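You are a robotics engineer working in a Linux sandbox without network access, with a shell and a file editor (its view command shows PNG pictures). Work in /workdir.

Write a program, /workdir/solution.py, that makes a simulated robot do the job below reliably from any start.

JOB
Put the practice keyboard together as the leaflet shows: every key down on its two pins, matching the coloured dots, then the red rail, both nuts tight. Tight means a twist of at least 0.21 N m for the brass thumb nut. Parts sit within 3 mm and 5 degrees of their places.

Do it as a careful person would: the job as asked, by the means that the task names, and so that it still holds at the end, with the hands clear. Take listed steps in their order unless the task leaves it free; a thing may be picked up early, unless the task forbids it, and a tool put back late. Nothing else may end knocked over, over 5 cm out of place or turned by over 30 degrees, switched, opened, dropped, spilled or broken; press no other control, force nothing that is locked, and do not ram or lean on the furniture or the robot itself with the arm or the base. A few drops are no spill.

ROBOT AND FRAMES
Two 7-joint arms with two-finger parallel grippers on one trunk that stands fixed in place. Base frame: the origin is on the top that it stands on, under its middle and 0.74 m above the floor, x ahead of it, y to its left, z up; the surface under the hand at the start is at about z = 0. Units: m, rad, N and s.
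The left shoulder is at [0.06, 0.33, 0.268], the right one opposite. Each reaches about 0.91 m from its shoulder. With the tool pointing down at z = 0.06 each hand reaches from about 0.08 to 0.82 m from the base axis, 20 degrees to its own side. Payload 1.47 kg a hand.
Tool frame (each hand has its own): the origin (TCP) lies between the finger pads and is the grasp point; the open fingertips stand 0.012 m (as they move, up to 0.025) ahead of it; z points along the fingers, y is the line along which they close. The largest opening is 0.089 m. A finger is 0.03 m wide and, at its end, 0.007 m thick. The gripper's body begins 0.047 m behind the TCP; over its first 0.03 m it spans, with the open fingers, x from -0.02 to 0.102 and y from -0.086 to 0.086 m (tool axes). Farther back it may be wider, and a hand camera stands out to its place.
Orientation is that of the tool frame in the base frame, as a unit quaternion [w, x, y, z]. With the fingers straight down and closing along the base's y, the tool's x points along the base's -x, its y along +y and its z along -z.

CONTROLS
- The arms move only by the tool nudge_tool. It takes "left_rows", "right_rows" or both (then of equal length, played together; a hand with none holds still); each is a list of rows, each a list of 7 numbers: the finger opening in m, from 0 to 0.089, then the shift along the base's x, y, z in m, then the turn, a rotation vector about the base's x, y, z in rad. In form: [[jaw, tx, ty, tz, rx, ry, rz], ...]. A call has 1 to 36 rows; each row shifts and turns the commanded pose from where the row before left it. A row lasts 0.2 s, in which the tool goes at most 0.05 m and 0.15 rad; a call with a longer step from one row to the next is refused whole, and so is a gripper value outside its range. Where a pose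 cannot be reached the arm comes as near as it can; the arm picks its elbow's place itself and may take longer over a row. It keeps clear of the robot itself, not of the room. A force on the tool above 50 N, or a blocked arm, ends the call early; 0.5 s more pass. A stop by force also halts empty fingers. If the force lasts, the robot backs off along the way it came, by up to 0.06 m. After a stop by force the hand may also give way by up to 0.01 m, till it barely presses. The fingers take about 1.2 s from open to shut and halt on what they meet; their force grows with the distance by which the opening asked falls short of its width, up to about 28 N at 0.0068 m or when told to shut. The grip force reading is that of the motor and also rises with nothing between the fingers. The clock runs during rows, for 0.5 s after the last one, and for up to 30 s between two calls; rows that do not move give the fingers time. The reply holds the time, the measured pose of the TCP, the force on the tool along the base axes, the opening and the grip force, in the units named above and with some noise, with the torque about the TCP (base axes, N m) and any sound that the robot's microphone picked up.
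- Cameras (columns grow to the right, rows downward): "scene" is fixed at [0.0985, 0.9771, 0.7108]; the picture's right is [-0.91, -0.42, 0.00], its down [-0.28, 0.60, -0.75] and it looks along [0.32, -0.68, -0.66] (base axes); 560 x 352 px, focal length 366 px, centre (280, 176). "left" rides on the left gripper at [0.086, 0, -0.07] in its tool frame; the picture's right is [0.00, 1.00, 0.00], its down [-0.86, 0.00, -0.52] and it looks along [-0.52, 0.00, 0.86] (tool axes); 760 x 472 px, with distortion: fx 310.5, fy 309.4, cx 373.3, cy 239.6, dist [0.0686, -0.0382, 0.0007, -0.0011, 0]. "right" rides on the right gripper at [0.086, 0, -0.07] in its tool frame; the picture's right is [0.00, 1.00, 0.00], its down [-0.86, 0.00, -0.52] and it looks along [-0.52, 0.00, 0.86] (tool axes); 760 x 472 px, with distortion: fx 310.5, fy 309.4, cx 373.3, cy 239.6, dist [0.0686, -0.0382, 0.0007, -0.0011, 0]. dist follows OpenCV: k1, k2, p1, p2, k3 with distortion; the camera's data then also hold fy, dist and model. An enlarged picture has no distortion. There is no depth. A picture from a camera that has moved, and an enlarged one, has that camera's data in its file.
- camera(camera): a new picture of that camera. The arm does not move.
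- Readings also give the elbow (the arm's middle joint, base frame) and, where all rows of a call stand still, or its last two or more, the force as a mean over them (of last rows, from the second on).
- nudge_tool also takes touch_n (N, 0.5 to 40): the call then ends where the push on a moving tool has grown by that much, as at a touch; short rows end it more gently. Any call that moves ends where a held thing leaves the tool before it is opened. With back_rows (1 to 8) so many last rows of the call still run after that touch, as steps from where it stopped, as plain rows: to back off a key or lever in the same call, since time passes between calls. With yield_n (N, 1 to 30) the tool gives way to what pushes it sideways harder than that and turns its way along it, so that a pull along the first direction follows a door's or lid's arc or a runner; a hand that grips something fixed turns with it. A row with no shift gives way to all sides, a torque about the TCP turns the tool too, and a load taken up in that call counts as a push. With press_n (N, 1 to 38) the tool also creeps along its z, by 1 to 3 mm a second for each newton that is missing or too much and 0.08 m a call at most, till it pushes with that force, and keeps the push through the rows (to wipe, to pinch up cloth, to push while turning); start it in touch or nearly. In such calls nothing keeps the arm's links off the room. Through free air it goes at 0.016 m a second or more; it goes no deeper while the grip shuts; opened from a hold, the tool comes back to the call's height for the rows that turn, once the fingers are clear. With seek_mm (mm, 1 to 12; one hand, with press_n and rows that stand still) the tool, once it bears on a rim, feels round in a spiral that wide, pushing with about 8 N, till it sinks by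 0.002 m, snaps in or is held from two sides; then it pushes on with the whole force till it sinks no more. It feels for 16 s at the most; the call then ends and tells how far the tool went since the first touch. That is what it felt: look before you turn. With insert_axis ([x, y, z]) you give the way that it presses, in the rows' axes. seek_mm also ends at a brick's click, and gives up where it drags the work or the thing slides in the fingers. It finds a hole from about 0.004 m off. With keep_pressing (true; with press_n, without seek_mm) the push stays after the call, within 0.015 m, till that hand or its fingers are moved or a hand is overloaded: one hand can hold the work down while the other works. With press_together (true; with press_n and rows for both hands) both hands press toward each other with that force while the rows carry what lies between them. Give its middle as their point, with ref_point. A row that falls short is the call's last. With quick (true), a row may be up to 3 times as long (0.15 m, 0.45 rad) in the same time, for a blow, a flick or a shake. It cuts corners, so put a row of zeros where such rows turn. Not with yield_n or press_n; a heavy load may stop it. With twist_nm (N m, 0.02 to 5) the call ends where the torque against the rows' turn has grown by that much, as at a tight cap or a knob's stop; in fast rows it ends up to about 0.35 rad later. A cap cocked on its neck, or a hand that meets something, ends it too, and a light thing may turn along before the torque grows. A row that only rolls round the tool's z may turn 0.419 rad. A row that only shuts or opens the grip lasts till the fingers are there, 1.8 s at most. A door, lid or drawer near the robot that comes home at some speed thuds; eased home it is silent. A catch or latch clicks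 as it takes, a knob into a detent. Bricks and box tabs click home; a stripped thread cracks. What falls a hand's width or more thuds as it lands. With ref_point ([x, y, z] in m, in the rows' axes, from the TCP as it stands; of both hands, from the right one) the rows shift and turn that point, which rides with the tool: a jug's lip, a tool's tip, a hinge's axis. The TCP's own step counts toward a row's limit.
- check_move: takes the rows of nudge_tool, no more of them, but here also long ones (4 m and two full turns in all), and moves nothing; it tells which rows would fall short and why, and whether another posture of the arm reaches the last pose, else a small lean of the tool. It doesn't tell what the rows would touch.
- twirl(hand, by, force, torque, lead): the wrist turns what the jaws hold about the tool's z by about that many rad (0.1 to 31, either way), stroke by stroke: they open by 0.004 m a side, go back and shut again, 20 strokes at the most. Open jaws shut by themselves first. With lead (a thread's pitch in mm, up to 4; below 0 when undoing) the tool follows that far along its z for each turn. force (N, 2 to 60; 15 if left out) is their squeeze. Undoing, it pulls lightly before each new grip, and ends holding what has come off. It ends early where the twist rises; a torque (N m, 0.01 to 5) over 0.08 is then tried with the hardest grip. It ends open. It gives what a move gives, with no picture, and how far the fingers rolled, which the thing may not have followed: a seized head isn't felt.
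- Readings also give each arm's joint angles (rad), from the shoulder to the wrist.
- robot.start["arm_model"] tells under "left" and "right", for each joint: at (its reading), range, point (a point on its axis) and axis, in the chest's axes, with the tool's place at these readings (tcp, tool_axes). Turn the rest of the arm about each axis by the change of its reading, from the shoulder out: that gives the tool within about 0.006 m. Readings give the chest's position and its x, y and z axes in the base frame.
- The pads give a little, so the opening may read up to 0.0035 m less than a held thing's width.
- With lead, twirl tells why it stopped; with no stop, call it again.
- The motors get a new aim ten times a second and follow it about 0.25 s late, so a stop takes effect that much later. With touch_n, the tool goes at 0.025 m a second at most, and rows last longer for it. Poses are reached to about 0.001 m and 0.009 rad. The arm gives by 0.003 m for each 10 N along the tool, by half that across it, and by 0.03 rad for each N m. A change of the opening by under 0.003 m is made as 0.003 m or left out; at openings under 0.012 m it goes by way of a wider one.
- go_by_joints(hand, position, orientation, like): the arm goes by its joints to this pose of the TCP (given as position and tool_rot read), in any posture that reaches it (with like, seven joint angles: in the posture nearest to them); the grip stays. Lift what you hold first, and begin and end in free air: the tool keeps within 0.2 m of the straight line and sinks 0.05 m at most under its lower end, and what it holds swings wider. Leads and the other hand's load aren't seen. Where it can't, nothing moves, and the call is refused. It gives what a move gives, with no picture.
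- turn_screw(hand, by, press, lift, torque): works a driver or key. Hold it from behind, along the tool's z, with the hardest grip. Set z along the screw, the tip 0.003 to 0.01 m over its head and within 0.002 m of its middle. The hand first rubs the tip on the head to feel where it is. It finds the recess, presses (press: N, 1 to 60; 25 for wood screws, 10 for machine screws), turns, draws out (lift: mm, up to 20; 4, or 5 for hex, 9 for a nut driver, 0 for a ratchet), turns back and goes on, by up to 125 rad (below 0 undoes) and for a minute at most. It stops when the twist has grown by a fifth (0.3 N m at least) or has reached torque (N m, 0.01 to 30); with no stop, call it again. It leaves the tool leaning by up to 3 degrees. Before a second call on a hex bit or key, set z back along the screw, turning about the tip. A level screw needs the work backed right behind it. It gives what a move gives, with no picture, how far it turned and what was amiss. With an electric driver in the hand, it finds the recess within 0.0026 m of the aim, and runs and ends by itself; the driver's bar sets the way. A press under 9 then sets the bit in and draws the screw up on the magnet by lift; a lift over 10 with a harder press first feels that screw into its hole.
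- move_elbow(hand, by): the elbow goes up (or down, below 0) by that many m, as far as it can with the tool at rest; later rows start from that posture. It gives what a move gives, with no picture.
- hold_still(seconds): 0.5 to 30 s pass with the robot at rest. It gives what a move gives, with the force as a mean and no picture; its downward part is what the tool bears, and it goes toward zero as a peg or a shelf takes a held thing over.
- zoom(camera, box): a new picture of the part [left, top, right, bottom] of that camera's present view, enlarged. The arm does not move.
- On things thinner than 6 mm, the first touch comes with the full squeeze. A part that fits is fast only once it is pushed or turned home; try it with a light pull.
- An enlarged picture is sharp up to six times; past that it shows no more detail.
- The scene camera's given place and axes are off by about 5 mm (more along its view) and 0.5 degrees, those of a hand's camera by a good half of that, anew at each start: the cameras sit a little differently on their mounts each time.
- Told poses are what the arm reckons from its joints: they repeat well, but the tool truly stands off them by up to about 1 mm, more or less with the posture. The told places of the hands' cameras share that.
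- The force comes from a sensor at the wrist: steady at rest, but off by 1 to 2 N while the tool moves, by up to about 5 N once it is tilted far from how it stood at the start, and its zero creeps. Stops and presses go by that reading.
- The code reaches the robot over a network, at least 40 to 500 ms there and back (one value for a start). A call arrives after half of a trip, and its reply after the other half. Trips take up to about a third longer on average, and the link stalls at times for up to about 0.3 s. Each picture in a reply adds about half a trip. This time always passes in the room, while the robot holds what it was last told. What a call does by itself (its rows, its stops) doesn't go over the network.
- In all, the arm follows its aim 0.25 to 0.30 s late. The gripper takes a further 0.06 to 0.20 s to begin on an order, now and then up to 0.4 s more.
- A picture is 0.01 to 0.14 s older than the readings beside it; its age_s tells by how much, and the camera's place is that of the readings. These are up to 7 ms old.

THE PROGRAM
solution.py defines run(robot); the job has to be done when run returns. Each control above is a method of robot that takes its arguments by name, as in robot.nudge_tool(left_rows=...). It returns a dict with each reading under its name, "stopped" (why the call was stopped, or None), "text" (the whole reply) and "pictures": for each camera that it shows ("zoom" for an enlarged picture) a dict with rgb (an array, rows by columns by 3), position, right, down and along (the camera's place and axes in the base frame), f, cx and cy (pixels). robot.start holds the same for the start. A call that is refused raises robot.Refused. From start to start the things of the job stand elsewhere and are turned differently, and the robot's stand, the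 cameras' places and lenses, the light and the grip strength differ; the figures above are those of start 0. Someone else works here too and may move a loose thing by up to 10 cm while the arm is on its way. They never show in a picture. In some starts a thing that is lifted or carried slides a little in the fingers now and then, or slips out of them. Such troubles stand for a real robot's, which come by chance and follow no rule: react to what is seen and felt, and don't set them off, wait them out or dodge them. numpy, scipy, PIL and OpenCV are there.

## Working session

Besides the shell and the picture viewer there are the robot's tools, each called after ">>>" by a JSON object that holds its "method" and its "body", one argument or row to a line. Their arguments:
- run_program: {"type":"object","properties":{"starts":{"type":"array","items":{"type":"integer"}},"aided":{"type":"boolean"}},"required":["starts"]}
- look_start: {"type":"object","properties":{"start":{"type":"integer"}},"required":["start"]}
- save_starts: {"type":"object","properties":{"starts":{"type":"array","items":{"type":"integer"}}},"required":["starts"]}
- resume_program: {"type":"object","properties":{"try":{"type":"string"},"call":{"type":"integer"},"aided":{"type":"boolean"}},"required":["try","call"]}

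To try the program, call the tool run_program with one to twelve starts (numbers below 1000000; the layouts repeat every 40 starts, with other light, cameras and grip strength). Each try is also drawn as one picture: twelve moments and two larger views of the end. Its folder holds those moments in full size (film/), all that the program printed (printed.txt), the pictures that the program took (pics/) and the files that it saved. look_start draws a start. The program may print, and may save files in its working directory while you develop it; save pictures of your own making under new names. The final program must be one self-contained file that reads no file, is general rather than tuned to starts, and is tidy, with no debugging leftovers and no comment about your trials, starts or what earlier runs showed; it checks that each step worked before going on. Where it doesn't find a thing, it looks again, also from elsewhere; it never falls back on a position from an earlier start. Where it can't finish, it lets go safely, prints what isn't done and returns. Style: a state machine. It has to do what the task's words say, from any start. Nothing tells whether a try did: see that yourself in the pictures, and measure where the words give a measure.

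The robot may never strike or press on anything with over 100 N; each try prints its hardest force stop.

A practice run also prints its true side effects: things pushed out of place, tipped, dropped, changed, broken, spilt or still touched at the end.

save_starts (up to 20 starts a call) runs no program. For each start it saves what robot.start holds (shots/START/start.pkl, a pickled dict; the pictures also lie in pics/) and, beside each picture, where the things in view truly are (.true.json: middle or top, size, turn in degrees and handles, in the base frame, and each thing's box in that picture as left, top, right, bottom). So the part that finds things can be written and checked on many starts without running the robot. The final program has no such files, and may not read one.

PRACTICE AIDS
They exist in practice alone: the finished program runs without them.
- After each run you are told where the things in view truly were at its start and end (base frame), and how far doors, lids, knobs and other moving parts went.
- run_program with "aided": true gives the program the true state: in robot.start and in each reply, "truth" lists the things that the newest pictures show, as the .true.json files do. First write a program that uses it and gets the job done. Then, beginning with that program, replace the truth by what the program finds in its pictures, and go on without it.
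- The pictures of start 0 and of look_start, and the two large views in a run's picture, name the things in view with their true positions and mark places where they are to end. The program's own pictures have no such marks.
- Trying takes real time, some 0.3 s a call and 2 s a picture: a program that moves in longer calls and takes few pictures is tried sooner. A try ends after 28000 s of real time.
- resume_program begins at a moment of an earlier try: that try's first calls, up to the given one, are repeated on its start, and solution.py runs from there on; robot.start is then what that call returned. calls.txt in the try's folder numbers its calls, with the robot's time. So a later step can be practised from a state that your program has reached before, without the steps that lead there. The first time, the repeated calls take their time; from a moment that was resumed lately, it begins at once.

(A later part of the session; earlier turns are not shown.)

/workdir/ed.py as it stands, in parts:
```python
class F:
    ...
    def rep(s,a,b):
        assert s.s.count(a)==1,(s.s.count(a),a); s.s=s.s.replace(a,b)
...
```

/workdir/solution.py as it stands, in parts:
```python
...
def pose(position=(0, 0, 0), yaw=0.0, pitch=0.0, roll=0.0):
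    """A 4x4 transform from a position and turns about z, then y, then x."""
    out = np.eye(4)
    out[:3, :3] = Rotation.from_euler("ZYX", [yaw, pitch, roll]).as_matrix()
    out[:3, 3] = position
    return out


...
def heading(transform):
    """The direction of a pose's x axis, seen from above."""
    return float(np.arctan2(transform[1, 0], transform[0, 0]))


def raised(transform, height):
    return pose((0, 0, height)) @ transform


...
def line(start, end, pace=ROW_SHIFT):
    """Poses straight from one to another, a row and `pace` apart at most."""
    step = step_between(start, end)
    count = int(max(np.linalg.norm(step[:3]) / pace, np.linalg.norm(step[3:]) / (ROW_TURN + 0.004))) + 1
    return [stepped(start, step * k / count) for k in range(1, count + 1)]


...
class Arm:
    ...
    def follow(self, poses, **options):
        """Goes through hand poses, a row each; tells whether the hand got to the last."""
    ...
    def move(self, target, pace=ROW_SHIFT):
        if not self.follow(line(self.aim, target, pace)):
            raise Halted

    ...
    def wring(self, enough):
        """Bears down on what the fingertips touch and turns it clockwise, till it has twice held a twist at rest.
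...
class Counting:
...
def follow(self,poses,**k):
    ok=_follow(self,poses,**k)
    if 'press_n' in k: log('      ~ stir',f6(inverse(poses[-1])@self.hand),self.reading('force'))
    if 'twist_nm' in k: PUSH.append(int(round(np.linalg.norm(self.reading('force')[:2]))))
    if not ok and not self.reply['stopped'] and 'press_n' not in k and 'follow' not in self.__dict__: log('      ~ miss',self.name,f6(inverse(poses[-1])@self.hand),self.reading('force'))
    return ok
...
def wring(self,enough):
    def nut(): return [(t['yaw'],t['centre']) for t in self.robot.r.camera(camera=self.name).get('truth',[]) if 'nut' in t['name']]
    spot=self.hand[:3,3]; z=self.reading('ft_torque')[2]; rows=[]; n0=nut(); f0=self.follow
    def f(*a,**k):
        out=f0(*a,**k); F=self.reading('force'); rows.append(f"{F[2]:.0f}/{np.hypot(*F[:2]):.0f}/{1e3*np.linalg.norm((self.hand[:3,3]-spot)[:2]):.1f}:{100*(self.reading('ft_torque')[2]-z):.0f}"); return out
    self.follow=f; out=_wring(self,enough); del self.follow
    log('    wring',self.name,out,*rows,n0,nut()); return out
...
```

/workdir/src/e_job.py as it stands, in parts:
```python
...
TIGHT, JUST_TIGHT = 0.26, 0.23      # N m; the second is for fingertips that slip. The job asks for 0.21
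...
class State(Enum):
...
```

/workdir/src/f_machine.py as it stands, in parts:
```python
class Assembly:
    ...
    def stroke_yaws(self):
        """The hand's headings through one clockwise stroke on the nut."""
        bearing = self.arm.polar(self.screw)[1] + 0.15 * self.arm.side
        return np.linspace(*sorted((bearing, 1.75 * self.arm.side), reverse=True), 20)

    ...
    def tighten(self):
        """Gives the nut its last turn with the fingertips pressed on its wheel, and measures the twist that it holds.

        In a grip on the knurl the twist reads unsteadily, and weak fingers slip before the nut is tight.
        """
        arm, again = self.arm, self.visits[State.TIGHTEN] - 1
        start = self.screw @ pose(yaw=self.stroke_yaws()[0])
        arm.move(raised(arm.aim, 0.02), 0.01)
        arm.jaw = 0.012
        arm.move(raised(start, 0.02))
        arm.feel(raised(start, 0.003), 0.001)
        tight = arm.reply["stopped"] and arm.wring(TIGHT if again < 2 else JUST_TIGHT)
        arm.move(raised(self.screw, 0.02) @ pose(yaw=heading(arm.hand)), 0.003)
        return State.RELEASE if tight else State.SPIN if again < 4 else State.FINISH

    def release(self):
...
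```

```bash
cd /workdir && sed -n 1,137p src/d_arm.py; sed -n 1,60p src/f_machine.py; cat x_log.py | head -150
```

```text
# ---------------------------------------------------------------- moving

OPEN = 0.089
TOUCH, FIRM = 4.0, 3.0  # N: a rise that counts as a touch, and a reading that is more than noise
PRESS = 39.0            # N with which the fingertips bear on a thing to turn it
GIVE = 0.00015          # m by which the arm gives sideways for each N; along the tool it gives twice that or more
ROW_SHIFT, ROW_TURN, MOST_ROWS = 0.048, 0.145, 36
LEAST_WRIST = -0.6      # the wrist's turn from the arm's bearing lies within one circle from here
ARM_LENGTH, WRIST_HEIGHT, WRIST_OFFSET = 0.632, 0.247, 0.076    # shoulder to wrist; wrist above and beside the TCP
CAMERA_PLACE = np.array([-0.086, 0, 0.07])
HAND_OUTLINE = MM * np.vstack([grid((-105, 40), (-50, 50), 50), grid(0, (-86, 86), 50), grid(0, 0, -25),
                               ring(50, 130), ring(65, 230)])
USUAL_JOINTS = [0.6, -0.6, -0.2, 2.3, -0.1, 1.4]    # all but the last
PARKED_JOINTS = [0.4, -0.9, -0.8, 2.0, -0.6, 1.8, -2.2]     # these leave the other arm the most room
HIGH = 0.37             # above everything on the table
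CARRY_HEIGHT, HOVER = 0.17, 0.05
FEET = np.array([0.062, 0.062, 0.047])      # radii of the arms' bases and the trunk
POST_RADIUS = 0.095     # kept round these three posts
FAR_LIMIT = 0.52        # beyond this x, the hand goes no farther out than a move's ends lie


def camera_over(place, yaw, tilt):
    """The hand pose that puts the camera at a place; a tilt of 0.54 looks straight down."""
    return pose(place, yaw, tilt) @ pose(-CAMERA_PLACE)


def backed(hand, distance):
    return hand @ pose((0, 0, distance))


def approach(hand):
    """The pose from which the hand comes down to another, along its fingers."""
    return backed(hand, max(CARRY_HEIGHT - hand[2, 3], HOVER + 0.04) / hand[2, 2])


def leant(hand, roll):
    """A hand pose, rolled sideways about its fingertips."""
    return backed(backed(hand, -0.021) @ pose(roll=roll), 0.021)


def step_between(a, b):
    return np.r_[b[:3, 3] - a[:3, 3], Rotation.from_matrix(b[:3, :3] @ a[:3, :3].T).as_rotvec()]


def stepped(start, step):
    out = twist(step)
    out[:3, :3], out[:3, 3] = out[:3, :3] @ start[:3, :3], start[:3, 3] + step[:3]
    return out


def line(start, end, pace=ROW_SHIFT):
    """Poses straight from one to another, a row and `pace` apart at most."""
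    step = step_between(start, end)
    count = int(max(np.linalg.norm(step[:3]) / pace, np.linalg.norm(step[3:]) / (ROW_TURN + 0.004))) + 1
    return [stepped(start, step * k / count) for k in range(1, count + 1)]


class Halted(Exception):
    """A move through free air did not get to its end."""


class Arm:
    """One arm with its gripper and camera. `aim` is the hand pose last commanded."""

    def __init__(self, robot, name):
        self.robot, self.name, self.reply = robot, name, robot.start
        self.side = 1 if name == "left" else -1
        shoulders = {hand: np.add(model["point"][0], robot.start["chest position"])[:2]
                     for hand, model in robot.start["arm_model"].items() if hand in ("left", "right")}
        self.shoulder, self.shoulder_height = shoulders[name], robot.start["chest position"][2]
        self.posts = np.array([*shoulders.values(), robot.start["chest position"][:2]])
        self.aim, self.jaw = self.hand, OPEN
        self.mount_error, self.calibrated = np.zeros(6), False
        self.gains = white_balance(robot.camera(camera=name)["pictures"][name])

    def reading(self, name):
        return np.array(self.reply[f"{self.name}_{name}"], float)

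    @property
    def hand(self):
        tool = np.eye(4)
        tool[:3, :3] = Rotation.from_quat(np.roll(self.reading("tool_rot"), -1)).as_matrix()
        tool[:3, 3] = self.reading("position")
        return tool @ TOOL_TO_HAND

    @property
    def opening(self):
        return float(self.reading("gripper_width"))

    def look(self):
        picture = self.robot.camera(camera=self.name)["pictures"][self.name]
        return View(picture, self.hand, self.opening, self.mount_error, self.gains)

    def rows(self, poses):
        return [[self.jaw, *map(float, step_between(a, b))] for a, b in zip([self.aim, *poses], poses)]

    def follow(self, poses, **options):
        """Goes through hand poses, a row each; tells whether the hand got to the last."""
        rows = self.rows([each for a, b in zip([self.aim, *poses], [*poses, poses[-1]]) for each in line(a, b, 0.0495)])
        for first in range(0, len(rows), MOST_ROWS):
            self.reply = self.robot.nudge_tool(**{f"{self.name}_rows": rows[first:first + MOST_ROWS]}, **options)
            cut_short = bool(self.reply["stopped"]) or "out of reach" in self.reply["text"]
            if cut_short:
                break
        miss = step_between(poses[-1], self.hand)
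        arrived = not self.reply["stopped"] and np.linalg.norm(miss[:3]) < 0.003 and np.linalg.norm(miss[3:]) < 0.03
        if not cut_short and np.linalg.norm(self.reading("force")) > FIRM:
            self.aim = poses[-1]        # the arm gives under a push, and springs back after it
        else:
            self.aim = stepped(poses[-1], 0.25 * miss) if arrived and not cut_short else self.hand
        return arrived

    def grip(self, opening):
        self.jaw = float(opening)
        self.follow([self.aim])

    def move(self, target, pace=ROW_SHIFT):
        if not self.follow(line(self.aim, target, pace)):
            raise Halted

    def feel(self, target, pace=0.0025, force=TOUCH):
        """Goes slowly toward a pose till something is touched; returns by how much it fell short."""
        way = line(self.aim, target, pace)
        self.follow(way[:-6][1::2] + way[-6:], touch_n=force)
        return np.linalg.norm(self.hand[:3, 3] - target[:3, 3])

    def stir(self, goal):
        """Presses the held part on the tip under it, and goes round in widening circles till it sinks to a pose."""
        for radius in (0.8, 1.4, 2.0, 2.6, 3.2):
            if self.hand[2, 3] - goal[2, 3] > 0.0025:
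                middle = raised(goal, self.aim[2, 3] - goal[2, 3])
                circle = [pose(MM * point) @ middle for point in ring(radius, 0, 12)]
                self.follow([*circle, circle[0], middle], press_n=4)
                self.aim = raised(goal, self.hand[2, 3] - goal[2, 3])

class Assembly:
    """The state machine. Each state is the method of its name and returns the next state."""

    def __init__(self, robot):
        self.robot = robot
        self.arms = [Arm(robot, "left"), Arm(robot, "right")]
        self.steps = leaflet()
        self.frame = None       # the frame's pose
        self.loose = []         # sightings of the parts that are not fitted yet
        self.leads = []         # places where a missing part may lie
        self.unfound = Counter()    # the parts that the last survey did not see
        self.viewed = np.zeros(TABLE_CELLS.shape[:2], bool)
        self.bare = np.zeros(TABLE_CELLS.shape[:2], bool)       # where the table's top has been seen
        self.field = None       # the table's cells among which the parts lay at first
        self.foreign = None     # those where other things stand, or the table has ended
        self.arm, self.step, self.plan = self.arms[0], self.steps[0], None
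        self.held = None        # the part's pose in the hand, while one is held
        self.screw = None       # the hand's place on a nut that sits on its stud and is not tight yet
        self.placed = False     # whether the step's part has left the hand at its seat and awaits its check
        self.failed = []        # hand poses at which a grasp came to nothing
        self.visits = Counter()

    def run(self):
        state = State.ORIENT
        while state is not State.FINISH and self.visits[state] < MOST_VISITS * (4 if state is State.CHOOSE else 1):
            self.visits[state] += 1
            try:
                state = getattr(self, state.name.lower())()
            except (Halted, self.robot.Refused):
                state = State.RECOVER
        self.finish()

    # ------------------------------------------------------------ what is where

    def needed(self):
        return Counter(step.kind for step in self.steps if not step.fitted)

    def missing(self):
        return self.needed() - Counter(seen.kind for seen in self.loose)

    def screens(self):
        """What stands in the frame and may hide other things."""
        return [(SHAPES[step.kind], self.frame @ step.seat) for step in self.steps if step.fitted]

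    def things(self, but=None):
        """The frame and all parts whose places are known, as (shape, pose)."""
        loose = [(SHAPES[seen.kind], seen.pose) for seen in self.loose if seen is not but]
        return [(SHAPES["frame"], self.frame), *self.screens(), *loose]

    def scenery(self):
        """These things, the table and what else stands there, as rows of a point and a material."""
        other = self.foreign | self.by_robot(0.003)
        columns = (TABLE_CELLS[other][:, None] + grid(0, 0, np.arange(0, CLUTTER_HEIGHT, 0.01))).reshape(-1, 3)
        pieces = [(TABLE_CELLS[~other], MATERIAL_NAMES.index("table")), (columns, MATERIAL_NAMES.index("any"))]
        pieces += [(apply(where, shape.skin[:, :3]), shape.skin[:, 6]) for shape, where in self.things()]
        return np.vstack([np.c_[points, np.broadcast_to(material, len(points))] for points, material in pieces])

    def obstacles(self, but=None):
        """Points on top of these things."""
        return np.vstack([apply(self.frame, PIN_TIPS), *(shape.roof(where) for shape, where in self.things(but))])

import time
np.set_printoptions(suppress=True,linewidth=200,precision=2)
def f6(T): v=step_between(np.eye(4),T); return "["+" ".join(f"{x*1e3:.1f}" for x in v[:3])+" | "+" ".join(f"{x*1e3:.0f}" for x in v[3:])+"]"
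def rpy(T): return np.degrees(Rotation.from_matrix(T[:3,:3]).as_euler('ZYX')).round(0)
def extra(r): return [l for l in r['text'].split('\n') if not l.startswith(('left_','right_','chest','t:','truth','stops so far','stopped in','left joints','right joints'))]
LOG=open('log.txt','w')
def log(*a): print(*a,file=LOG,flush=True)
class Counting:
    def __init__(s,r): s.r=r; s.n=0; s.p=0; s.start=r.start; s.Refused=r.Refused; s.t=0; s.truth=None; s.grip=0
    def __getattr__(s,name):
        f=getattr(s.r,name)
        def g(**k):
            s.n+=1
            try: out=f(**k)
            except s.Refused as e: log('      ! REFUSED',name,e); raise
            s.t=out.get('t',s.t); s.grip=max(s.grip,out.get('left_gripper_force',0),out.get('right_gripper_force',0))
            if name=='camera':
                s.p+=1; s.truth=out.get('truth')
                for t in s.truth or []:
                    key=(t['name'],tuple(np.round(np.array(t['centre'])*100)),round(t['tilt']/10))
                    if t['tilt']>=3 and key not in SEEN and CUR[1].held is None and 'leaflet' not in t['name']: SEEN.add(key); log('      ? tilted',s.p+2,t['name'],t['centre'],t['yaw'],t['tilt'])
            if name=='check_move' and 'every row is in reach' not in out: log('      ~ check',out['text'][:170].replace('\n',' '))
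            if name=='go_by_joints': log('      ~ joints',np.round(out[k['hand']+'_joint angles'],1))
            if name not in('camera','zoom','check_move') and (extra(out) or out['stopped']): log('      !',s.n,name,(out['stopped'] or '').split('; the comm')[0][:110],[e[:200] for e in extra(out)],np.round(out[CUR[1].arm.name+'_position'],3))
            return out
        return g
def _wrap():
    global refit,detect,search,find_mount_error,find_anyhow
    r0,d0,s0,m0,a0=refit,detect,search,find_mount_error,find_anyhow; quiet=[0]
    def say(w,kind,guess,s): log(f'    p{CUR[0].p+2} {w} {kind} {f6(inverse(guess)@s.pose)} sh {s.share:.2f} e {s.ends:.2f} n {s.count} col {s.colour:.2f}')
    def refit(view,kind,guess,*a,**k):
        s=r0(view,kind,guess,*a,**k)
        if not quiet[0] and k.get('glare',True) and not (SEQ and SEQ[-1] in('locate','hunt','calibrate')): say('fit',kind,guess,s)
        return s
    def search(view,kind,guess,*a,**k):
        quiet[0]+=1; s=s0(view,kind,guess,*a,**k); quiet[0]-=1; (SEQ[-1]=='calibrate' and s.share>.72) or say('search',kind,guess,s); return s
    def find_anyhow(views,kind,points):
        s=a0(views,kind,points); log(f'    p{CUR[0].p+2} anyhow {kind}',(s.middle*1e3).round(0),rpy(s.pose) if kind!='nut' else f'az {np.degrees(np.arctan2(s.pose[1,2],s.pose[0,2])):.0f} tilt {np.degrees(np.arccos(np.clip(s.pose[2,2],-1,1))):.0f}',f'{s.colour:.2f} {s.count:.0f}'); return s
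    def find_mount_error(*a):
        out=m0(*a); log('    mount',out[0]*1e3,f6(out[1]),out[2],len(a[0])); return out
    def detect(view,kind,centre=None,radius=.5,*a,**k):
        quiet[0]+=1; out=d0(view,kind,centre,radius,*a,**k); quiet[0]-=1
        if centre is not None: log(f'    p{CUR[0].p+2} detect {kind}',' ; '.join(f'{f6(s.pose)} {s.share:.2f} {s.count} {s.colour:.2f}' for s in out[:6] if s.share>.4))
        return out
    for st in State:
        def mk(f,name):
            def g(self):
                a=self.arm; SEQ.append(name)
                log(f'{name} call {self.robot.n} t {self.robot.t}',self.step.name,a.name,'elbow z',a.reading('elbow')[2],a.reading('joint angles').round(1))
                if name=='hunt':
                    import pickle; pickle.dump(dict(p=self.robot.p+3,loose=[(s.kind,s.pose,s.astray) for s in self.loose],frame=self.frame,lead=self.leads[-1],fit=[s.fitted for s in self.steps],foreign=self.foreign,mount={b.name:b.mount_error for b in self.arms}),open(f'hunt{self.robot.n}.pkl','wb'))
                if name=='choose':
                    import pickle,zlib; open(f'state{self.robot.n}.z','wb').write(zlib.compress(pickle.dumps(dict(p=self.robot.p+3,loose=[(s.kind,s.pose,s.share,s.ends,s.count,s.colour,s.astray) for s in self.loose],frame=self.frame,leads=self.leads,fit=[s.fitted for s in self.steps],foreign=self.foreign,viewed=self.viewed,bare=self.bare,field=self.field,unfound=self.unfound,arm=self.arm.name,mount={b.name:b.mount_error for b in self.arms}))))
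                n0=self.robot.n
                out=f(self); a=self.arm
                if name=='hunt':
                    H=pickle.load(open(f'hunt{n0}.pkl','rb')); H.update(q=self.robot.p+3,truth=self.robot.truth,found=[(s.kind,s.pose,s.astray) for s in self.loose]); pickle.dump(H,open(f'hunt{n0}.pkl','wb'))
                    for t in self.robot.truth or []:
                        if 'nut' in t['name'] and self.step.kind=='nut': log('      ? truth nut',t['centre'],t['yaw'],t['tilt'])
                if name=='survey': log('    '+' ; '.join(f'{s.kind} {s.pose[0,3]:.3f} {s.pose[1,3]:.3f} {np.degrees(heading(s.pose)):.0f} {s.share:.2f} {s.colour:.2f}' for s in self.loose))
                if name in('survey','hunt'): log('    missing',dict(self.missing()),'astray',[s.kind for s in self.loose if s.astray])
                if name in('choose','locate') and out in(State.LOCATE,State.GRASP,State.PUSH): p=self.plan; g=p.grasp; log(f'    plan {p.part.kind} {p.arm.name} cost {p.cost:.2f} open {p.opening:.4f} w {g.width:.4f} along {g.along:.3f} roll {p.roll} q {g.quarter} left {np.degrees(np.arccos(min(g.lying[2,2],1))) if g.width else 0:.0f} {g.stroke if not g.width else str()}',p.hand[:3,3].round(3)*1e3,rpy(p.hand),'SHIFT' if p.seat is None else '')
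                if name in('lower','grasp','carry','spin','handover','shift'): log('    F',a.reading('force'),a.reading('ft_torque'),'w',a.opening,'held',f6(self.plan.grasp.hand@self.held) if self.held is not None else '',f'short {getattr(self,"short",0)*1e3:.1f}' if name=='lower' else '',out.name)
                if name=='spin': log('    pushes',*PUSH); PUSH.clear()
                if name=='inspect': log('    off',np.abs(self.off[:,:2]).max(0)*1e3,(self.off[:,2].min()*1e3).round(1),(self.off[:,2].max()*1e3).round(1),out.name)
                return out
            return g
        setattr(Assembly,st.name.lower(),mk(getattr(Assembly,st.name.lower()),st.name.lower()))
_follow=Arm.follow
def follow(self,poses,**k):
    ok=_follow(self,poses,**k)
    if 'press_n' in k: log('      ~ stir',f6(inverse(poses[-1])@self.hand),self.reading('force'))
    if 'twist_nm' in k: PUSH.append(int(round(np.linalg.norm(self.reading('force')[:2]))))
    if not ok and not self.reply['stopped'] and 'press_n' not in k and 'follow' not in self.__dict__: log('      ~ miss',self.name,f6(inverse(poses[-1])@self.hand),self.reading('force'))
    return ok
Arm.follow=follow
_wring=Arm.wring
def wring(self,enough):
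    def nut(): return [(t['yaw'],t['centre']) for t in self.robot.r.camera(camera=self.name).get('truth',[]) if 'nut' in t['name']]
    spot=self.hand[:3,3]; z=self.reading('ft_torque')[2]; rows=[]; n0=nut(); f0=self.follow
    def f(*a,**k):
        out=f0(*a,**k); F=self.reading('force'); rows.append(f"{F[2]:.0f}/{np.hypot(*F[:2]):.0f}/{1e3*np.linalg.norm((self.hand[:3,3]-spot)[:2]):.1f}:{100*(self.reading('ft_torque')[2]-z):.0f}"); return out
    self.follow=f; out=_wring(self,enough); del self.follow
    log('    wring',self.name,out,*rows,n0,nut()); return out
Arm.wring=wring
PUSH=[];CUR=[];SEQ=[];SEEN=set()
_wrap()
def run(robot):
    r=Counting(robot); CUR.append(r); A=Assembly(r); CUR.append(A); t=time.time(); A.run()
    print('fitted',sum(s.fitted for s in A.steps),{k[:4]:v for k,v in Counter(SEQ).items()},'grip',r.grip,f'real {time.time()-t:.0f} cpu {time.process_time():.0f}')
```

```bash
cd /workdir && cp -r src src_062 && grep -n "TIGHT" src/*.py && cat dev.py
```

```text
src/e_job.py:149:TIGHT, JUST_TIGHT = 0.26, 0.23      # N m; the second is for fingertips that slip. The job asks for 0.21
src/e_job.py:246:    TIGHTEN = auto()
src/f_machine.py:642:            arm.follow(way, twist_nm=TIGHT)
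src/f_machine.py:648:        return State.TIGHTEN
src/f_machine.py:655:        arm, again = self.arm, self.visits[State.TIGHTEN] - 1
src/f_machine.py:661:        tight = arm.reply["stopped"] and arm.wring(TIGHT if again < 2 else JUST_TIGHT)
import glob,sys,json,pickle,types,numpy as np,cv2
def build(extra=''):
    s=''.join(open(f).read() for f in sorted(glob.glob('/workdir/src/[a-y]_*.py')))
    if extra:
        for a in("short = (apply(inverse(self.frame)","off = apply(inverse(seat)"):
            assert s.count(a)==1,a; s=s.replace(a,'self.'+a.split()[0]+' = '+a)
    return s+extra
S=types.ModuleType('S'); sys.modules['S']=S; exec(compile(build(),'sol','exec'),S.__dict__)
def loadpic(f):
    if f.endswith('.pkl'): return pickle.load(open(f,'rb'))
    p=json.load(open(f[:-4]+'.json')); p['rgb']=cv2.imread(f)[...,::-1].copy(); return p
def view(f,opening=.0888,mount=np.zeros(6),wb=True):
    g=S.white_balance(loadpic(f.rsplit('/',1)[0]+'/000_'+f.split('_')[-1])) if wb else np.ones(3,np.float32)
    p=loadpic(f); T=np.eye(4); T[:3,:3]=S.Rotation.from_matrix(np.array([p['right'],p['down'],p['along']]).T).as_matrix(); T[:3,3]=p['position']
    COH=S.pose((-0.086,0,0.07),pitch=-0.545)@np.array([[0,1,0,0],[1,0,0,0],[0,0,-1,0],[0,0,0,1]],float)
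    return S.View(p,T@S.inverse(COH),opening,np.array(mount,float),g)
def f6(T): v=S.step_between(np.eye(4),T); return "["+" ".join(f"{x*1e3:.2f}" for x in v[:3])+" | "+" ".join(f"{x*1e3:.1f}" for x in v[3:])+"]"
def pics(run): return sorted(glob.glob(f'/workdir/runs/{run}/pics/*.png'),key=lambda f:(int(f.split('/')[-1].split('_')[0]),f))
def draw(view,items,scale=2,mask=False):
    im=cv2.resize(np.clip(view.rgb,0,255).astype(np.uint8)[...,::-1],None,fx=scale,fy=scale,interpolation=cv2.INTER_CUBIC)
    if mask:
        m=cv2.resize(view.clear.astype(np.uint8),None,fx=scale,fy=scale,interpolation=cv2.INTER_NEAREST)==0; im[m]=im[m]//2+np.array([0,0,90],np.uint8)
    for kind,P in items:
        rim,at,*_=S.edge_candidates(view,S.SHAPES[kind],S.inverse(view.camera)@P,.001,[])
        for u,v in at: cv2.circle(im,(int(((u+.5)*scale-.5)*16),int(((v+.5)*scale-.5)*16)),16,(255,0,255),-1,cv2.LINE_AA,4)
    return im
if __name__=='__main__':
    open('/workdir/solution.py','w').write(build(open(sys.argv[1]).read() if len(sys.argv)>1 else ''))
```

```bash
cd /workdir && python3 - <<'E'
from ed import F
with F('src/e_job.py') as f:
    f.rep("TIGHT, JUST_TIGHT = 0.26, 0.23      # N m; the second is for fingertips that slip. The job asks for 0.21",
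          "SNUG, TIGHT = 0.26, 0.24    # N m: the twist that ends a stroke, and that held at rest. The job asks for 0.21")
with F('src/f_machine.py') as f:
    f.rep("arm.follow(way, twist_nm=TIGHT)","arm.follow(way, twist_nm=SNUG)")
    f.rep("""        arm, again = self.arm, self.visits[State.TIGHTEN] - 1
        start = self.screw @ pose(yaw=self.stroke_yaws()[0])
""","""        arm, start = self.arm, self.screw @ pose(yaw=self.stroke_yaws()[0])
""")
    f.rep("arm.wring(TIGHT if again < 2 else JUST_TIGHT)","arm.wring(TIGHT)")
    f.rep("""        arm.move(raised(self.screw, 0.02) @ pose(yaw=heading(arm.hand)), 0.003)
        return State.RELEASE if tight else State.SPIN if again < 4 else State.FINISH
""","""        arm.follow(line(arm.aim, raised(self.screw, 0.02) @ pose(yaw=heading(arm.hand)), 0.003))
        return State.RELEASE if tight else State.SPIN if self.visits[State.TIGHTEN] < 5 else State.FINISH
""")
E
sed -n 140,155p src/e_job.py; awk 'length>120' src/*.py; sed -n 396,420p src/f_machine.py; python3 dev.py; python3 -m pyflakes solution.py 2>&1 | head; wc solution.py; sed -n 1,40p solution.py
```

```text
# Spreads for the fits. The pads keep a part parallel to themselves.
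IN_HAND = (0.002, 0.001, 0.001, 1e-5, 0.03, 0.008)
RAIL_IN_HAND = (0.002, 0.001, 0.0005, 1e-5, 0.03, 1e-5)
UNCALIBRATED = (0.01, 0.01, 0.005, 0.008, 0.008, 0.08)
STANDING = (0.003, 0.003, 0.0005, 0.001, 0.001, 0.01)
SEATED = (0.001, 0.0003, 0.003, 0.003, 0.03, 0.003)
ROUND_ABOUT = [pose((x * MM, y * MM, 0)) for x, y, _ in grid((-9, 0, 9), (-9, 0, 9), 0)]

BORNE_OUT = 0.15        # least share of a fallen part that the pictures have to bear out; twice that of a nut
SNUG, TIGHT = 0.26, 0.24    # N m: the twist that ends a stroke, and that held at rest. The job asks for 0.21
PITCH = 0.001
NEAR_ENOUGH = 0.004     # the fingers may stop this short of a grasp
MOST_STROKES, MOST_VISITS, MOST_PLANS = 30, 14, 60

CELL = 0.005
TABLE_X, TABLE_Y = np.arange(0, 0.65, CELL), np.arange(-0.85, 0.9, CELL)
    def choose(self):
        """Takes the leaflet's next step, and settles the part and the arm for it. Fallen parts are seen to first."""
        step = next((step for step in self.steps if not step.fitted), None)
        if step is None:
            return State.FINISH
        if step is not self.step:
            self.step, self.visits, self.failed = step, Counter(), []
        self.arm.rise_to(CARRY_HEIGHT)
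        self.unfound &= self.missing()
        if self.missing() and self.leads:
            return State.HUNT
        self.leads = []
        if self.missing() - self.unfound:
            return State.SURVEY
        astray = sorted((seen for seen in self.loose if seen.astray), key=lambda seen: -seen.middle[2])
        for parts in [*([seen] for seen in astray), [seen for seen in self.loose if seen.kind == step.kind]]:
            plan = self.best_plan(parts, self.arms)
            if plan is not None:
                first = self.adopt(plan)
                return first if plan.part.astray else State.LOCATE
        return State.SURVEY

    def hunt(self):
        """Looks round a place where a missing part may lie, any way up and on top of anything.

python3.13: No module named pyflakes
  2101  13050 105645 solution.py
"""Assembles the practice keyboard: white keys, black keys, stop rail, thumb nuts.

Parts are located by fitting their outlines to the hand cameras' pictures. Each
one is measured again in the fingers, in the same picture as the frame, before
it is lowered on its pins. `Assembly` at the end of the file is the state machine.
"""
import itertools
from collections import Counter
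from contextlib import suppress
from dataclasses import dataclass
from enum import Enum, auto
from functools import lru_cache

import cv2
import numpy as np
from scipy import ndimage
from scipy.optimize import least_squares
from scipy.spatial.transform import Rotation

MM = 1e-3


# ---------------------------------------------------------------- poses

def pose(position=(0, 0, 0), yaw=0.0, pitch=0.0, roll=0.0):
    """A 4x4 transform from a position and turns about z, then y, then x."""
    out = np.eye(4)
    out[:3, :3] = Rotation.from_euler("ZYX", [yaw, pitch, roll]).as_matrix()
    out[:3, 3] = position
    return out


def twists(sixes):
    """4x4 transforms from rows of a shift and a rotation vector."""
    out = np.tile(np.eye(4), (len(sixes), 1, 1))
    out[:, :3, :3] = Rotation.from_rotvec(sixes[:, 3:6]).as_matrix()
    out[:, :3, 3] = sixes[:, :3]
    return out
```

>>> {"method": "run_program", "body": {
  "starts": [160,161,162,163,164,165,166,167,168,169]
}}

```text
start 160: the program ran to its end; ended at 1306 s after 667 calls; force stops 0; side effects: none; picture: runs/063_start160/film.png
truly, at the start (base frame, m): key frame middle [0.411, 0.094, 0.042], turned -94.0 degrees; white c key middle [0.483, -0.362, 0.011], turned 99.0 degrees; white d key middle [0.375, 0.324, 0.011], turned -89.0 degrees; white e key middle [0.382, -0.067, 0.011], turned -90.0 degrees; white f key middle [0.42, -0.282, 0.011], turned -88.0 degrees; white g key middle [0.39, 0.244, 0.011], turned -90.0 degrees; white a key middle [0.386, -0.165, 0.011], turned -91.0 degrees; white b key middle [0.302, 0.547, 0.011], turned -115.0 degrees; white top c key middle [0.39, 0.425, 0.011], turned -90.0 degrees; black key middle [0.398, 0.278, 0.017], turned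 -91.0 degrees; black key middle [0.367, 0.373, 0.017], turned -92.0 degrees; black key middle [0.416, 0.458, 0.017], turned -90.0 degrees; black key middle [0.462, -0.109, 0.017], turned -89.0 degrees; black key middle [0.188, -0.209, 0.017], turned 94.0 degrees; key stop rail middle [0.177, 0.101, 0.007], turned 88.0 degrees; brass thumb nut middle [0.133, 0.146, 0.008], turned -93.0 degrees
truly, at the end (base frame, m): key frame middle [0.411, 0.094, 0.042], turned -94.0 degrees; white c key middle [0.423, 0.175, 0.042], turned -94.0 degrees; white d key middle [0.421, 0.152, 0.042], turned -94.0 degrees; white e key middle [0.419, 0.129, 0.042], turned -94.0 degrees; white f key middle [0.418, 0.105, 0.042], turned -94.0 degrees; white g key middle [0.416, 0.082, 0.042], turned -94.0 degrees; white a key middle [0.415, 0.058, 0.042], turned -94.0 degrees; white b key middle [0.414, 0.035, 0.042], turned -93.0 degrees; white top c key middle [0.41, 0.011, 0.042], turned -94.0 degrees; black key middle [0.447, 0.165, 0.048], turned -93.0 degrees; black key middle [0.446, 0.137, 0.048], turned -94.0 degrees; black key middle [0.443, 0.095, 0.048], turned -93.0 degrees; black key middle [0.441, 0.068, 0.048], turned -94.0 degrees; black key middle [0.44, 0.042, 0.048], turned -94.0 degrees; key stop rail middle [0.492, 0.089, 0.064], turned 86.0 degrees; brass thumb nut middle [0.485, -0.015, 0.079], turned -175.0 degrees

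start 161: the program ran to its end; ended at 1413 s after 666 calls; force stops 0; side effects: none; picture: runs/063_start161/film.png
truly, at the start (base frame, m): key frame middle [0.402, 0.09, 0.042], turned -90.0 degrees; white c key middle [0.128, -0.058, 0.011], turned -175.0 degrees; white d key middle [0.375, 0.329, 0.011], turned -90.0 degrees; white e key middle [0.365, -0.065, 0.011], turned -87.0 degrees; white f key middle [0.32, -0.328, 0.011], turned -110.0 degrees; white g key middle [0.304, 0.242, 0.011], turned -94.0 degrees; white a key middle [0.459, -0.188, 0.011], turned 96.0 degrees; white b key middle [0.331, 0.537, 0.011], turned -104.0 degrees; white top c key middle [0.39, 0.415, 0.011], turned -90.0 degrees; black key middle [0.416, 0.287, 0.017], turned -90.0 degrees; black key middle [0.393, 0.37, 0.017], turned -94.0 degrees; black key middle [0.398, 0.461, 0.017], turned -88.0 degrees; black key middle [0.481, -0.126, 0.017], turned -89.0 degrees; black key middle [0.408, -0.243, 0.017], turned -91.0 degrees; key stop rail middle [0.18, 0.083, 0.007], turned -90.0 degrees; brass thumb nut middle [0.057, 0.177, 0.008], turned 43.0 degrees
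truly, at the end (base frame, m): key frame middle [0.402, 0.09, 0.042], turned -90.0 degrees; white c key middle [0.408, 0.172, 0.042], turned -90.0 degrees; white d key middle [0.407, 0.149, 0.042], turned -90.0 degrees; white e key middle [0.408, 0.125, 0.042], turned -90.0 degrees; white f key middle [0.407, 0.102, 0.042], turned -90.0 degrees; white g key middle [0.407, 0.078, 0.042], turned -90.0 degrees; white a key middle [0.408, 0.055, 0.042], turned -90.0 degrees; white b key middle [0.408, 0.031, 0.042], turned -90.0 degrees; white top c key middle [0.407, 0.008, 0.042], turned -90.0 degrees; black key middle [0.433, 0.163, 0.048], turned -90.0 degrees; black key middle [0.433, 0.135, 0.048], turned -90.0 degrees; black key middle [0.433, 0.093, 0.048], turned -90.0 degrees; black key middle [0.433, 0.067, 0.048], turned -90.0 degrees; black key middle [0.433, 0.04, 0.048], turned -90.0 degrees; key stop rail middle [0.483, 0.091, 0.064], turned -90.0 degrees; brass thumb nut middle [0.482, -0.014, 0.079], turned -122.0 degrees

start 162: the program ran to its end; ended at 1414 s after 688 calls; force stops 1, the hardest at 50 N; side effects: none; picture: runs/063_start162/film.png
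truly, at the start (base frame, m): key frame middle [0.488, -0.014, 0.042], turned 87.0 degrees; white c key middle [0.346, -0.305, 0.011], turned -90.0 degrees; white d key middle [0.366, 0.228, 0.011], turned -88.0 degrees; white e key middle [0.37, -0.171, 0.011], turned -89.0 degrees; white f key middle [0.55, -0.397, 0.011], turned 84.0 degrees; white g key middle [0.386, 0.14, 0.011], turned -87.0 degrees; white a key middle [0.372, -0.245, 0.011], turned -90.0 degrees; white b key middle [0.197, 0.443, 0.011], turned -96.0 degrees; white top c key middle [0.39, 0.315, 0.011], turned -90.0 degrees; black key middle [0.416, 0.187, 0.017], turned -90.0 degrees; black key middle [0.283, 0.272, 0.017], turned 91.0 degrees; black key middle [0.355, 0.366, 0.017], turned -99.0 degrees; black key middle [0.415, -0.207, 0.017], turned -90.0 degrees; black key middle [0.415, -0.341, 0.017], turned -90.0 degrees; key stop rail middle [0.116, 0.059, 0.007], turned 73.0 degrees; brass thumb nut middle [0.295, -0.112, 0.008], turned -121.0 degrees
truly, at the end (base frame, m): key frame middle [0.488, -0.014, 0.042], turned 87.0 degrees; white c key middle [0.477, -0.095, 0.042], turned 87.0 degrees; white d key middle [0.48, -0.072, 0.042], turned 87.0 degrees; white e key middle [0.48, -0.048, 0.042], turned 87.0 degrees; white f key middle [0.481, -0.025, 0.042], turned 87.0 degrees; white g key middle [0.483, -0.001, 0.042], turned 87.0 degrees; white a key middle [0.483, 0.022, 0.042], turned 87.0 degrees; white b key middle [0.486, 0.046, 0.042], turned 87.0 degrees; white top c key middle [0.486, 0.069, 0.042], turned 87.0 degrees; black key middle [0.456, -0.015, 0.048], turned 87.0 degrees; black key middle [0.46, 0.038, 0.048], turned 87.0 degrees; black key middle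 [0.457, 0.012, 0.048], turned 87.0 degrees; black key middle [0.452, -0.085, 0.048], turned 87.0 degrees; black key middle [0.454, -0.057, 0.048], turned 87.0 degrees; key stop rail middle [0.407, -0.01, 0.064], turned 87.0 degrees; brass thumb nut middle [0.413, 0.094, 0.079], turned -89.0 degrees

start 163: the program ran to its end; ended at 1373 s after 658 calls; force stops 0; side effects: none; picture: runs/063_start163/film.png
truly, at the start (base frame, m): key frame middle [0.36, 0.033, 0.042], turned -88.0 degrees; white c key middle [0.444, -0.266, 0.011], turned -93.0 degrees; white d key middle [0.318, 0.28, 0.011], turned -93.0 degrees; white e key middle [0.34, -0.114, 0.011], turned -90.0 degrees; white f key middle [0.334, -0.315, 0.011], turned -91.0 degrees; white g key middle [0.312, 0.2, 0.011], turned -91.0 degrees; white a key middle [0.385, -0.216, 0.011], turned -90.0 degrees; white b key middle [0.334, 0.444, 0.011], turned -90.0 degrees; white top c key middle [0.324, 0.367, 0.011], turned -93.0 degrees; black key middle [0.366, 0.237, 0.017], turned -90.0 degrees; black key middle [0.366, 0.323, 0.017], turned -90.0 degrees; black key middle [0.366, 0.408, 0.017], turned -90.0 degrees; black key middle [0.433, -0.151, 0.017], turned 88.0 degrees; black key middle [0.309, -0.39, 0.017], turned -98.0 degrees; key stop rail middle [0.159, -0.008, 0.007], turned -92.0 degrees; brass thumb nut middle [0.091, -0.116, 0.008], turned 67.0 degrees
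truly, at the end (base frame, m): key frame middle [0.36, 0.033, 0.042], turned -88.0 degrees; white c key middle [0.362, 0.116, 0.042], turned -88.0 degrees; white d key middle [0.362, 0.092, 0.042], turned -88.0 degrees; white e key middle [0.364, 0.069, 0.042], turned -87.0 degrees; white f key middle [0.364, 0.045, 0.042], turned -88.0 degrees; white g key middle [0.366, 0.022, 0.042], turned -88.0 degrees; white a key middle [0.367, -0.001, 0.042], turned -88.0 degrees; white b key middle [0.368, -0.025, 0.042], turned -88.0 degrees; white top c key middle [0.369, -0.049, 0.042], turned -88.0 degrees; black key middle [0.388, 0.107, 0.048], turned -88.0 degrees; black key middle [0.39, 0.079, 0.048], turned -87.0 degrees; black key middle [0.391, 0.038, 0.048], turned -87.0 degrees; black key middle [0.393, -0.016, 0.048], turned -88.0 degrees; black key middle [0.392, 0.011, 0.048], turned -88.0 degrees; brass thumb nut middle [0.444, -0.067, 0.079], turned -116.0 degrees; tall valve middle [0.31, -0.581, 0.057], turned -90.0 degrees

start 164: the program ran to its end; ended at 1992 s after 956 calls; force stops 0; side effects: none; picture: runs/063_start164/film.png
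truly, at the start (base frame, m): key frame middle [0.429, 0.104, 0.042], turned -90.0 degrees; white c key middle [0.308, -0.219, 0.011], turned -95.0 degrees; white d key middle [0.356, 0.367, 0.011], turned -89.0 degrees; white e key middle [0.427, -0.057, 0.011], turned -84.0 degrees; white f key middle [0.513, -0.317, 0.011], turned -90.0 degrees; white g key middle [0.39, 0.244, 0.011], turned -90.0 degrees; white a key middle [0.404, -0.157, 0.011], turned -92.0 degrees; white b key middle [0.39, 0.501, 0.011], turned -90.0 degrees; white top c key middle [0.172, 0.356, 0.011], turned -174.0 degrees; black key middle [0.411, 0.312, 0.017], turned -89.0 degrees; black key middle [0.364, 0.545, 0.017], turned 90.0 degrees; black key middle [0.404, 0.434, 0.017], turned -90.0 degrees; black key middle [0.415, -0.107, 0.017], turned -90.0 degrees; black key middle [0.132, -0.041, 0.017], turned -162.0 degrees; key stop rail middle [0.22, 0.088, 0.007], turned -90.0 degrees; brass thumb nut middle [0.168, 0.123, 0.008], turned 81.0 degrees
truly, at the end (base frame, m): key frame middle [0.429, 0.104, 0.042], turned -90.0 degrees; white c key middle [0.435, 0.186, 0.042], turned -90.0 degrees; white d key middle [0.435, 0.162, 0.042], turned -90.0 degrees; white e key middle [0.435, 0.139, 0.042], turned -90.0 degrees; white f key middle [0.434, 0.116, 0.042], turned -90.0 degrees; white g key middle [0.435, 0.092, 0.042], turned -90.0 degrees; white a key middle [0.435, 0.069, 0.042], turned -90.0 degrees; white b key middle [0.434, 0.045, 0.042], turned -90.0 degrees; white top c key middle [0.434, 0.021, 0.042], turned -90.0 degrees; black key middle [0.459, 0.177, 0.048], turned -90.0 degrees; black key middle [0.46, 0.107, 0.048], turned -90.0 degrees; black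 key middle [0.46, 0.148, 0.048], turned -90.0 degrees; black key middle [0.46, 0.081, 0.048], turned -90.0 degrees; black key middle [0.46, 0.053, 0.048], turned -90.0 degrees; key stop rail middle [0.509, 0.104, 0.064], turned -90.0 degrees; brass thumb nut middle [0.509, 0.208, 0.079], turned 115.0 degrees

start 165: the program ran to its end; ended at 1715 s after 809 calls; force stops 0; side effects: none; picture: runs/063_start165/film.png
truly, at the start (base frame, m): key frame middle [0.453, -0.1, 0.042], turned 92.0 degrees; white c key middle [0.382, -0.547, 0.011], turned -83.0 degrees; white d key middle [0.371, 0.135, 0.011], turned -89.0 degrees; white e key middle [0.35, -0.252, 0.011], turned -92.0 degrees; white f key middle [0.433, -0.48, 0.011], turned -90.0 degrees; white g key middle [0.39, 0.044, 0.011], turned -90.0 degrees; white a key middle [0.331, -0.382, 0.011], turned -87.0 degrees; white b key middle [0.338, 0.329, 0.011], turned -104.0 degrees; white top c key middle [0.379, 0.215, 0.011], turned -94.0 degrees; black key middle [0.384, 0.095, 0.017], turned -88.0 degrees; black key middle [0.416, 0.173, 0.017], turned -90.0 degrees; black key middle [0.416, 0.258, 0.017], turned -90.0 degrees; black key middle [0.348, -0.323, 0.017], turned -96.0 degrees; black key middle [0.413, -0.428, 0.017], turned -86.0 degrees; key stop rail middle [0.154, -0.1, 0.007], turned 177.0 degrees; brass thumb nut middle [0.119, 0.183, 0.008], turned -161.0 degrees
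truly, at the end (base frame, m): key frame middle [0.453, -0.1, 0.042], turned 92.0 degrees; white c key middle [0.45, -0.183, 0.042], turned 92.0 degrees; white d key middle [0.449, -0.159, 0.042], turned 92.0 degrees; white e key middle [0.449, -0.136, 0.042], turned 92.0 degrees; white f key middle [0.447, -0.112, 0.042], turned 92.0 degrees; white g key middle [0.446, -0.089, 0.042], turned 92.0 degrees; white a key middle [0.446, -0.065, 0.042], turned 92.0 degrees; white b key middle [0.446, -0.042, 0.042], turned 92.0 degrees; white top c key middle [0.444, -0.018, 0.042], turned 92.0 degrees; black key middle [0.422, -0.105, 0.048], turned 92.0 degrees; black key middle [0.421, -0.078, 0.048], turned 92.0 degrees; black key middle [0.419, -0.051, 0.048], turned 92.0 degrees; black key middle [0.425, -0.174, 0.048], turned 92.0 degrees; black key middle [0.424, -0.146, 0.048], turned 92.0 degrees; key stop rail middle [0.372, -0.103, 0.064], turned -88.0 degrees; brass thumb nut middle [0.376, -0.207, 0.079], turned 6.0 degrees

start 166: the program ran to its end; ended at 1403 s after 660 calls; force stops 0; side effects: none; picture: runs/063_start166/film.png
truly, at the start (base frame, m): key frame middle [0.477, 0.037, 0.042], turned -90.0 degrees; white c key middle [0.499, -0.215, 0.011], turned -94.0 degrees; white d key middle [0.371, 0.521, 0.011], turned -88.0 degrees; white e key middle [0.388, -0.11, 0.011], turned -89.0 degrees; white f key middle [0.497, -0.34, 0.011], turned -96.0 degrees; white g key middle [0.389, 0.193, 0.011], turned -90.0 degrees; white a key middle [0.116, 0.018, 0.011], turned -172.0 degrees; white b key middle [0.39, 0.451, 0.011], turned -90.0 degrees; white top c key middle [0.389, 0.365, 0.011], turned -92.0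 degrees; black key middle [0.385, 0.245, 0.017], turned -81.0 degrees; black key middle [0.395, 0.321, 0.017], turned -93.0 degrees; black key middle [0.416, 0.408, 0.017], turned -90.0 degrees; black key middle [0.38, -0.148, 0.017], turned -89.0 degrees; black key middle [0.422, -0.279, 0.017], turned -93.0 degrees; key stop rail middle [0.184, 0.122, 0.007], turned -91.0 degrees; brass thumb nut middle [0.243, 0.237, 0.008], turned 171.0 degrees
truly, at the end (base frame, m): key frame middle [0.477, 0.038, 0.042], turned -90.0 degrees; white c key middle [0.483, 0.12, 0.042], turned -89.0 degrees; white d key middle [0.483, 0.097, 0.042], turned -90.0 degrees; white e key middle [0.483, 0.073, 0.042], turned -90.0 degrees; white f key middle [0.483, 0.05, 0.042], turned -89.0 degrees; white g key middle [0.484, 0.026, 0.042], turned -90.0 degrees; white a key middle [0.484, 0.003, 0.042], turned -89.0 degrees; white b key middle [0.484, -0.021, 0.042], turned -90.0 degrees; white top c key middle [0.483, -0.044, 0.042], turned -90.0 degrees; black key middle [0.508, 0.111, 0.048], turned -89.0 degrees; black key middle [0.507, 0.082, 0.048], turned -90.0 degrees; black key middle [0.509, 0.041, 0.048], turned -90.0 degrees; black key middle [0.509, 0.014, 0.048], turned -90.0 degrees; black key middle [0.508, -0.013, 0.048], turned -90.0 degrees; key stop rail middle [0.558, 0.039, 0.064], turned -90.0 degrees; brass thumb nut middle [0.558, -0.066, 0.079], turned 138.0 degrees

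start 167: the program ran to its end; ended at 1324 s after 646 calls; force stops 0; side effects: none; picture: runs/063_start167/film.png
truly, at the start (base frame, m): key frame middle [0.381, -0.097, 0.042], turned -91.0 degrees; white c key middle [0.41, -0.39, 0.011], turned -91.0 degrees; white d key middle [0.385, 0.121, 0.011], turned -91.0 degrees; white e key middle [0.42, -0.265, 0.011], turned -89.0 degrees; white f key middle [0.384, -0.517, 0.011], turned 80.0 degrees; white g key middle [0.39, 0.044, 0.011], turned -90.0 degrees; white a key middle [0.39, -0.35, 0.011], turned -90.0 degrees; white b key middle [0.331, 0.309, 0.011], turned 89.0 degrees; white top c key middle [0.386, 0.232, 0.011], turned -100.0 degrees; black key middle [0.416, 0.087, 0.017], turned -90.0 degrees; black key middle [0.399, 0.167, 0.017], turned -93.0 degrees; black key middle [0.371, 0.395, 0.017], turned -98.0 degrees; black key middle [0.412, -0.31, 0.017], turned -92.0 degrees; black key middle [0.444, -0.436, 0.017], turned -92.0 degrees; key stop rail middle [0.127, 0.129, 0.007], turned 77.0 degrees; brass thumb nut middle [0.183, -0.171, 0.008], turned -148.0 degrees
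truly, at the end (base frame, m): key frame middle [0.381, -0.097, 0.042], turned -91.0 degrees; white c key middle [0.388, -0.015, 0.042], turned -91.0 degrees; white d key middle [0.387, -0.038, 0.042], turned -91.0 degrees; white e key middle [0.387, -0.062, 0.042], turned -91.0 degrees; white f key middle [0.386, -0.085, 0.042], turned -91.0 degrees; white g key middle [0.387, -0.109, 0.042], turned -91.0 degrees; white a key middle [0.386, -0.132, 0.042], turned -91.0 degrees; white b key middle [0.386, -0.156, 0.042], turned -91.0 degrees; white top c key middle [0.385, -0.179, 0.042], turned -91.0 degrees; black key middle [0.412, -0.094, 0.048], turned -91.0 degrees; black key middle [0.412, -0.121, 0.048], turned -91.0 degrees; black key middle [0.412, -0.148, 0.048], turned -91.0 degrees; black key middle [0.412, -0.025, 0.048], turned -91.0 degrees; black key middle [0.411, -0.053, 0.048], turned -91.0 degrees; key stop rail middle [0.46, -0.098, 0.064], turned 89.0 degrees; brass thumb nut middle [0.459, -0.202, 0.079], turned 133.0 degrees

start 168: the program ran to its end; ended at 1817 s after 886 calls; force stops 0; side effects: none; picture: runs/063_start168/film.png
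truly, at the start (base frame, m): key frame middle [0.417, -0.112, 0.042], turned -92.0 degrees; white c key middle [0.307, -0.397, 0.011], turned -89.0 degrees; white d key middle [0.373, 0.129, 0.011], turned -93.0 degrees; white e key middle [0.409, -0.26, 0.011], turned -91.0 degrees; white f key middle [0.481, -0.576, 0.011], turned 78.0 degrees; white g key middle [0.384, 0.041, 0.011], turned -93.0 degrees; white a key middle [0.386, -0.347, 0.011], turned -88.0 degrees; white b key middle [0.373, 0.316, 0.011], turned -89.0 degrees; white top c key middle [0.387, 0.197, 0.011], turned -81.0 degrees; black key middle [0.416, 0.087, 0.017], turned -90.0 degrees; black key middle [0.112, 0.14, 0.017], turned 152.0 degrees; black key middle [0.416, 0.258, 0.017], turned -90.0 degrees; black key middle [0.415, -0.307, 0.017], turned -90.0 degrees; black key middle [0.412, -0.472, 0.017], turned -70.0 degrees; key stop rail middle [0.202, -0.189, 0.007], turned -86.0 degrees; brass thumb nut middle [0.125, -0.053, 0.008], turned 67.0 degrees
truly, at the end (base frame, m): key frame middle [0.417, -0.112, 0.042], turned -92.0 degrees; white c key middle [0.426, -0.03, 0.042], turned -92.0 degrees; white d key middle [0.425, -0.054, 0.042], turned -92.0 degrees; white e key middle [0.424, -0.077, 0.042], turned -92.0 degrees; white f key middle [0.424, -0.101, 0.042], turned -92.0 degrees; white g key middle [0.423, -0.124, 0.042], turned -92.0 degrees; white a key middle [0.422, -0.148, 0.042], turned -92.0 degrees; white b key middle [0.421, -0.171, 0.042], turned -91.0 degrees; white top c key middle [0.421, -0.195, 0.042], turned -92.0 degrees; black key middle [0.45, -0.068, 0.048], turned -92.0 degrees; black key middle [0.448, -0.11, 0.048], turned -91.0 degrees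; black key middle [0.447, -0.163, 0.048], turned -92.0 degrees; black key middle [0.451, -0.04, 0.048], turned -91.0 degrees; black key middle [0.448, -0.137, 0.048], turned -92.0 degrees; key stop rail middle [0.498, -0.116, 0.064], turned 88.0 degrees; brass thumb nut middle [0.5, -0.011, 0.079], turned -92.0 degrees

start 169: the program ran to its end; ended at 1333 s after 654 calls; force stops 0; side effects: none; picture: runs/063_start169/film.png
truly, at the start (base frame, m): key frame middle [0.401, 0.084, 0.042], turned -89.0 degrees; white c key middle [0.408, -0.196, 0.011], turned -90.0 degrees; white d key middle [0.331, 0.352, 0.011], turned 90.0 degrees; white e key middle [0.366, -0.068, 0.011], turned -90.0 degrees; white f key middle [0.441, -0.285, 0.011], turned -91.0 degrees; white g key middle [0.363, 0.233, 0.011], turned -88.0 degrees; white a key middle [0.352, -0.347, 0.011], turned -83.0 degrees; white b key middle [0.331, 0.501, 0.011], turned -94.0 degrees; white top c key middle [0.384, 0.402, 0.011], turned -93.0 degrees; black key middle [0.384, 0.29, 0.017], turned -92.0 degrees; black key middle [0.34, 0.597, 0.017], turned -76.0 degrees; black key middle [0.363, 0.451, 0.017], turned -86.0 degrees; black key middle [0.448, -0.107, 0.017], turned -89.0 degrees; black key middle [0.416, -0.243, 0.017], turned -91.0 degrees; key stop rail middle [0.155, 0.084, 0.007], turned 73.0 degrees; brass thumb nut middle [0.161, 0.255, 0.008], turned -166.0 degrees
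truly, at the end (base frame, m): key frame middle [0.401, 0.084, 0.042], turned -89.0 degrees; white c key middle [0.405, 0.166, 0.042], turned -89.0 degrees; white d key middle [0.404, 0.143, 0.042], turned -89.0 degrees; white e key middle [0.406, 0.119, 0.042], turned -88.0 degrees; white f key middle [0.407, 0.096, 0.042], turned -89.0 degrees; white g key middle [0.406, 0.072, 0.042], turned -88.0 degrees; white a key middle [0.407, 0.049, 0.042], turned -89.0 degrees; white b key middle [0.409, 0.025, 0.042], turned -89.0 degrees; white top c key middle [0.409, 0.002, 0.042], turned -88.0 degrees; black key middle [0.429, 0.158, 0.048], turned -88.0 degrees; black key middle [0.431, 0.088, 0.048], turned -88.0 degrees; black key middle [0.43, 0.13, 0.048], turned -88.0 degrees; black key middle [0.433, 0.061, 0.048], turned -89.0 degrees; black key middle [0.432, 0.034, 0.048], turned -89.0 degrees; key stop rail middle [0.482, 0.086, 0.064], turned 92.0 degrees; brass thumb nut middle [0.484, -0.018, 0.079], turned 48.0 degrees
```

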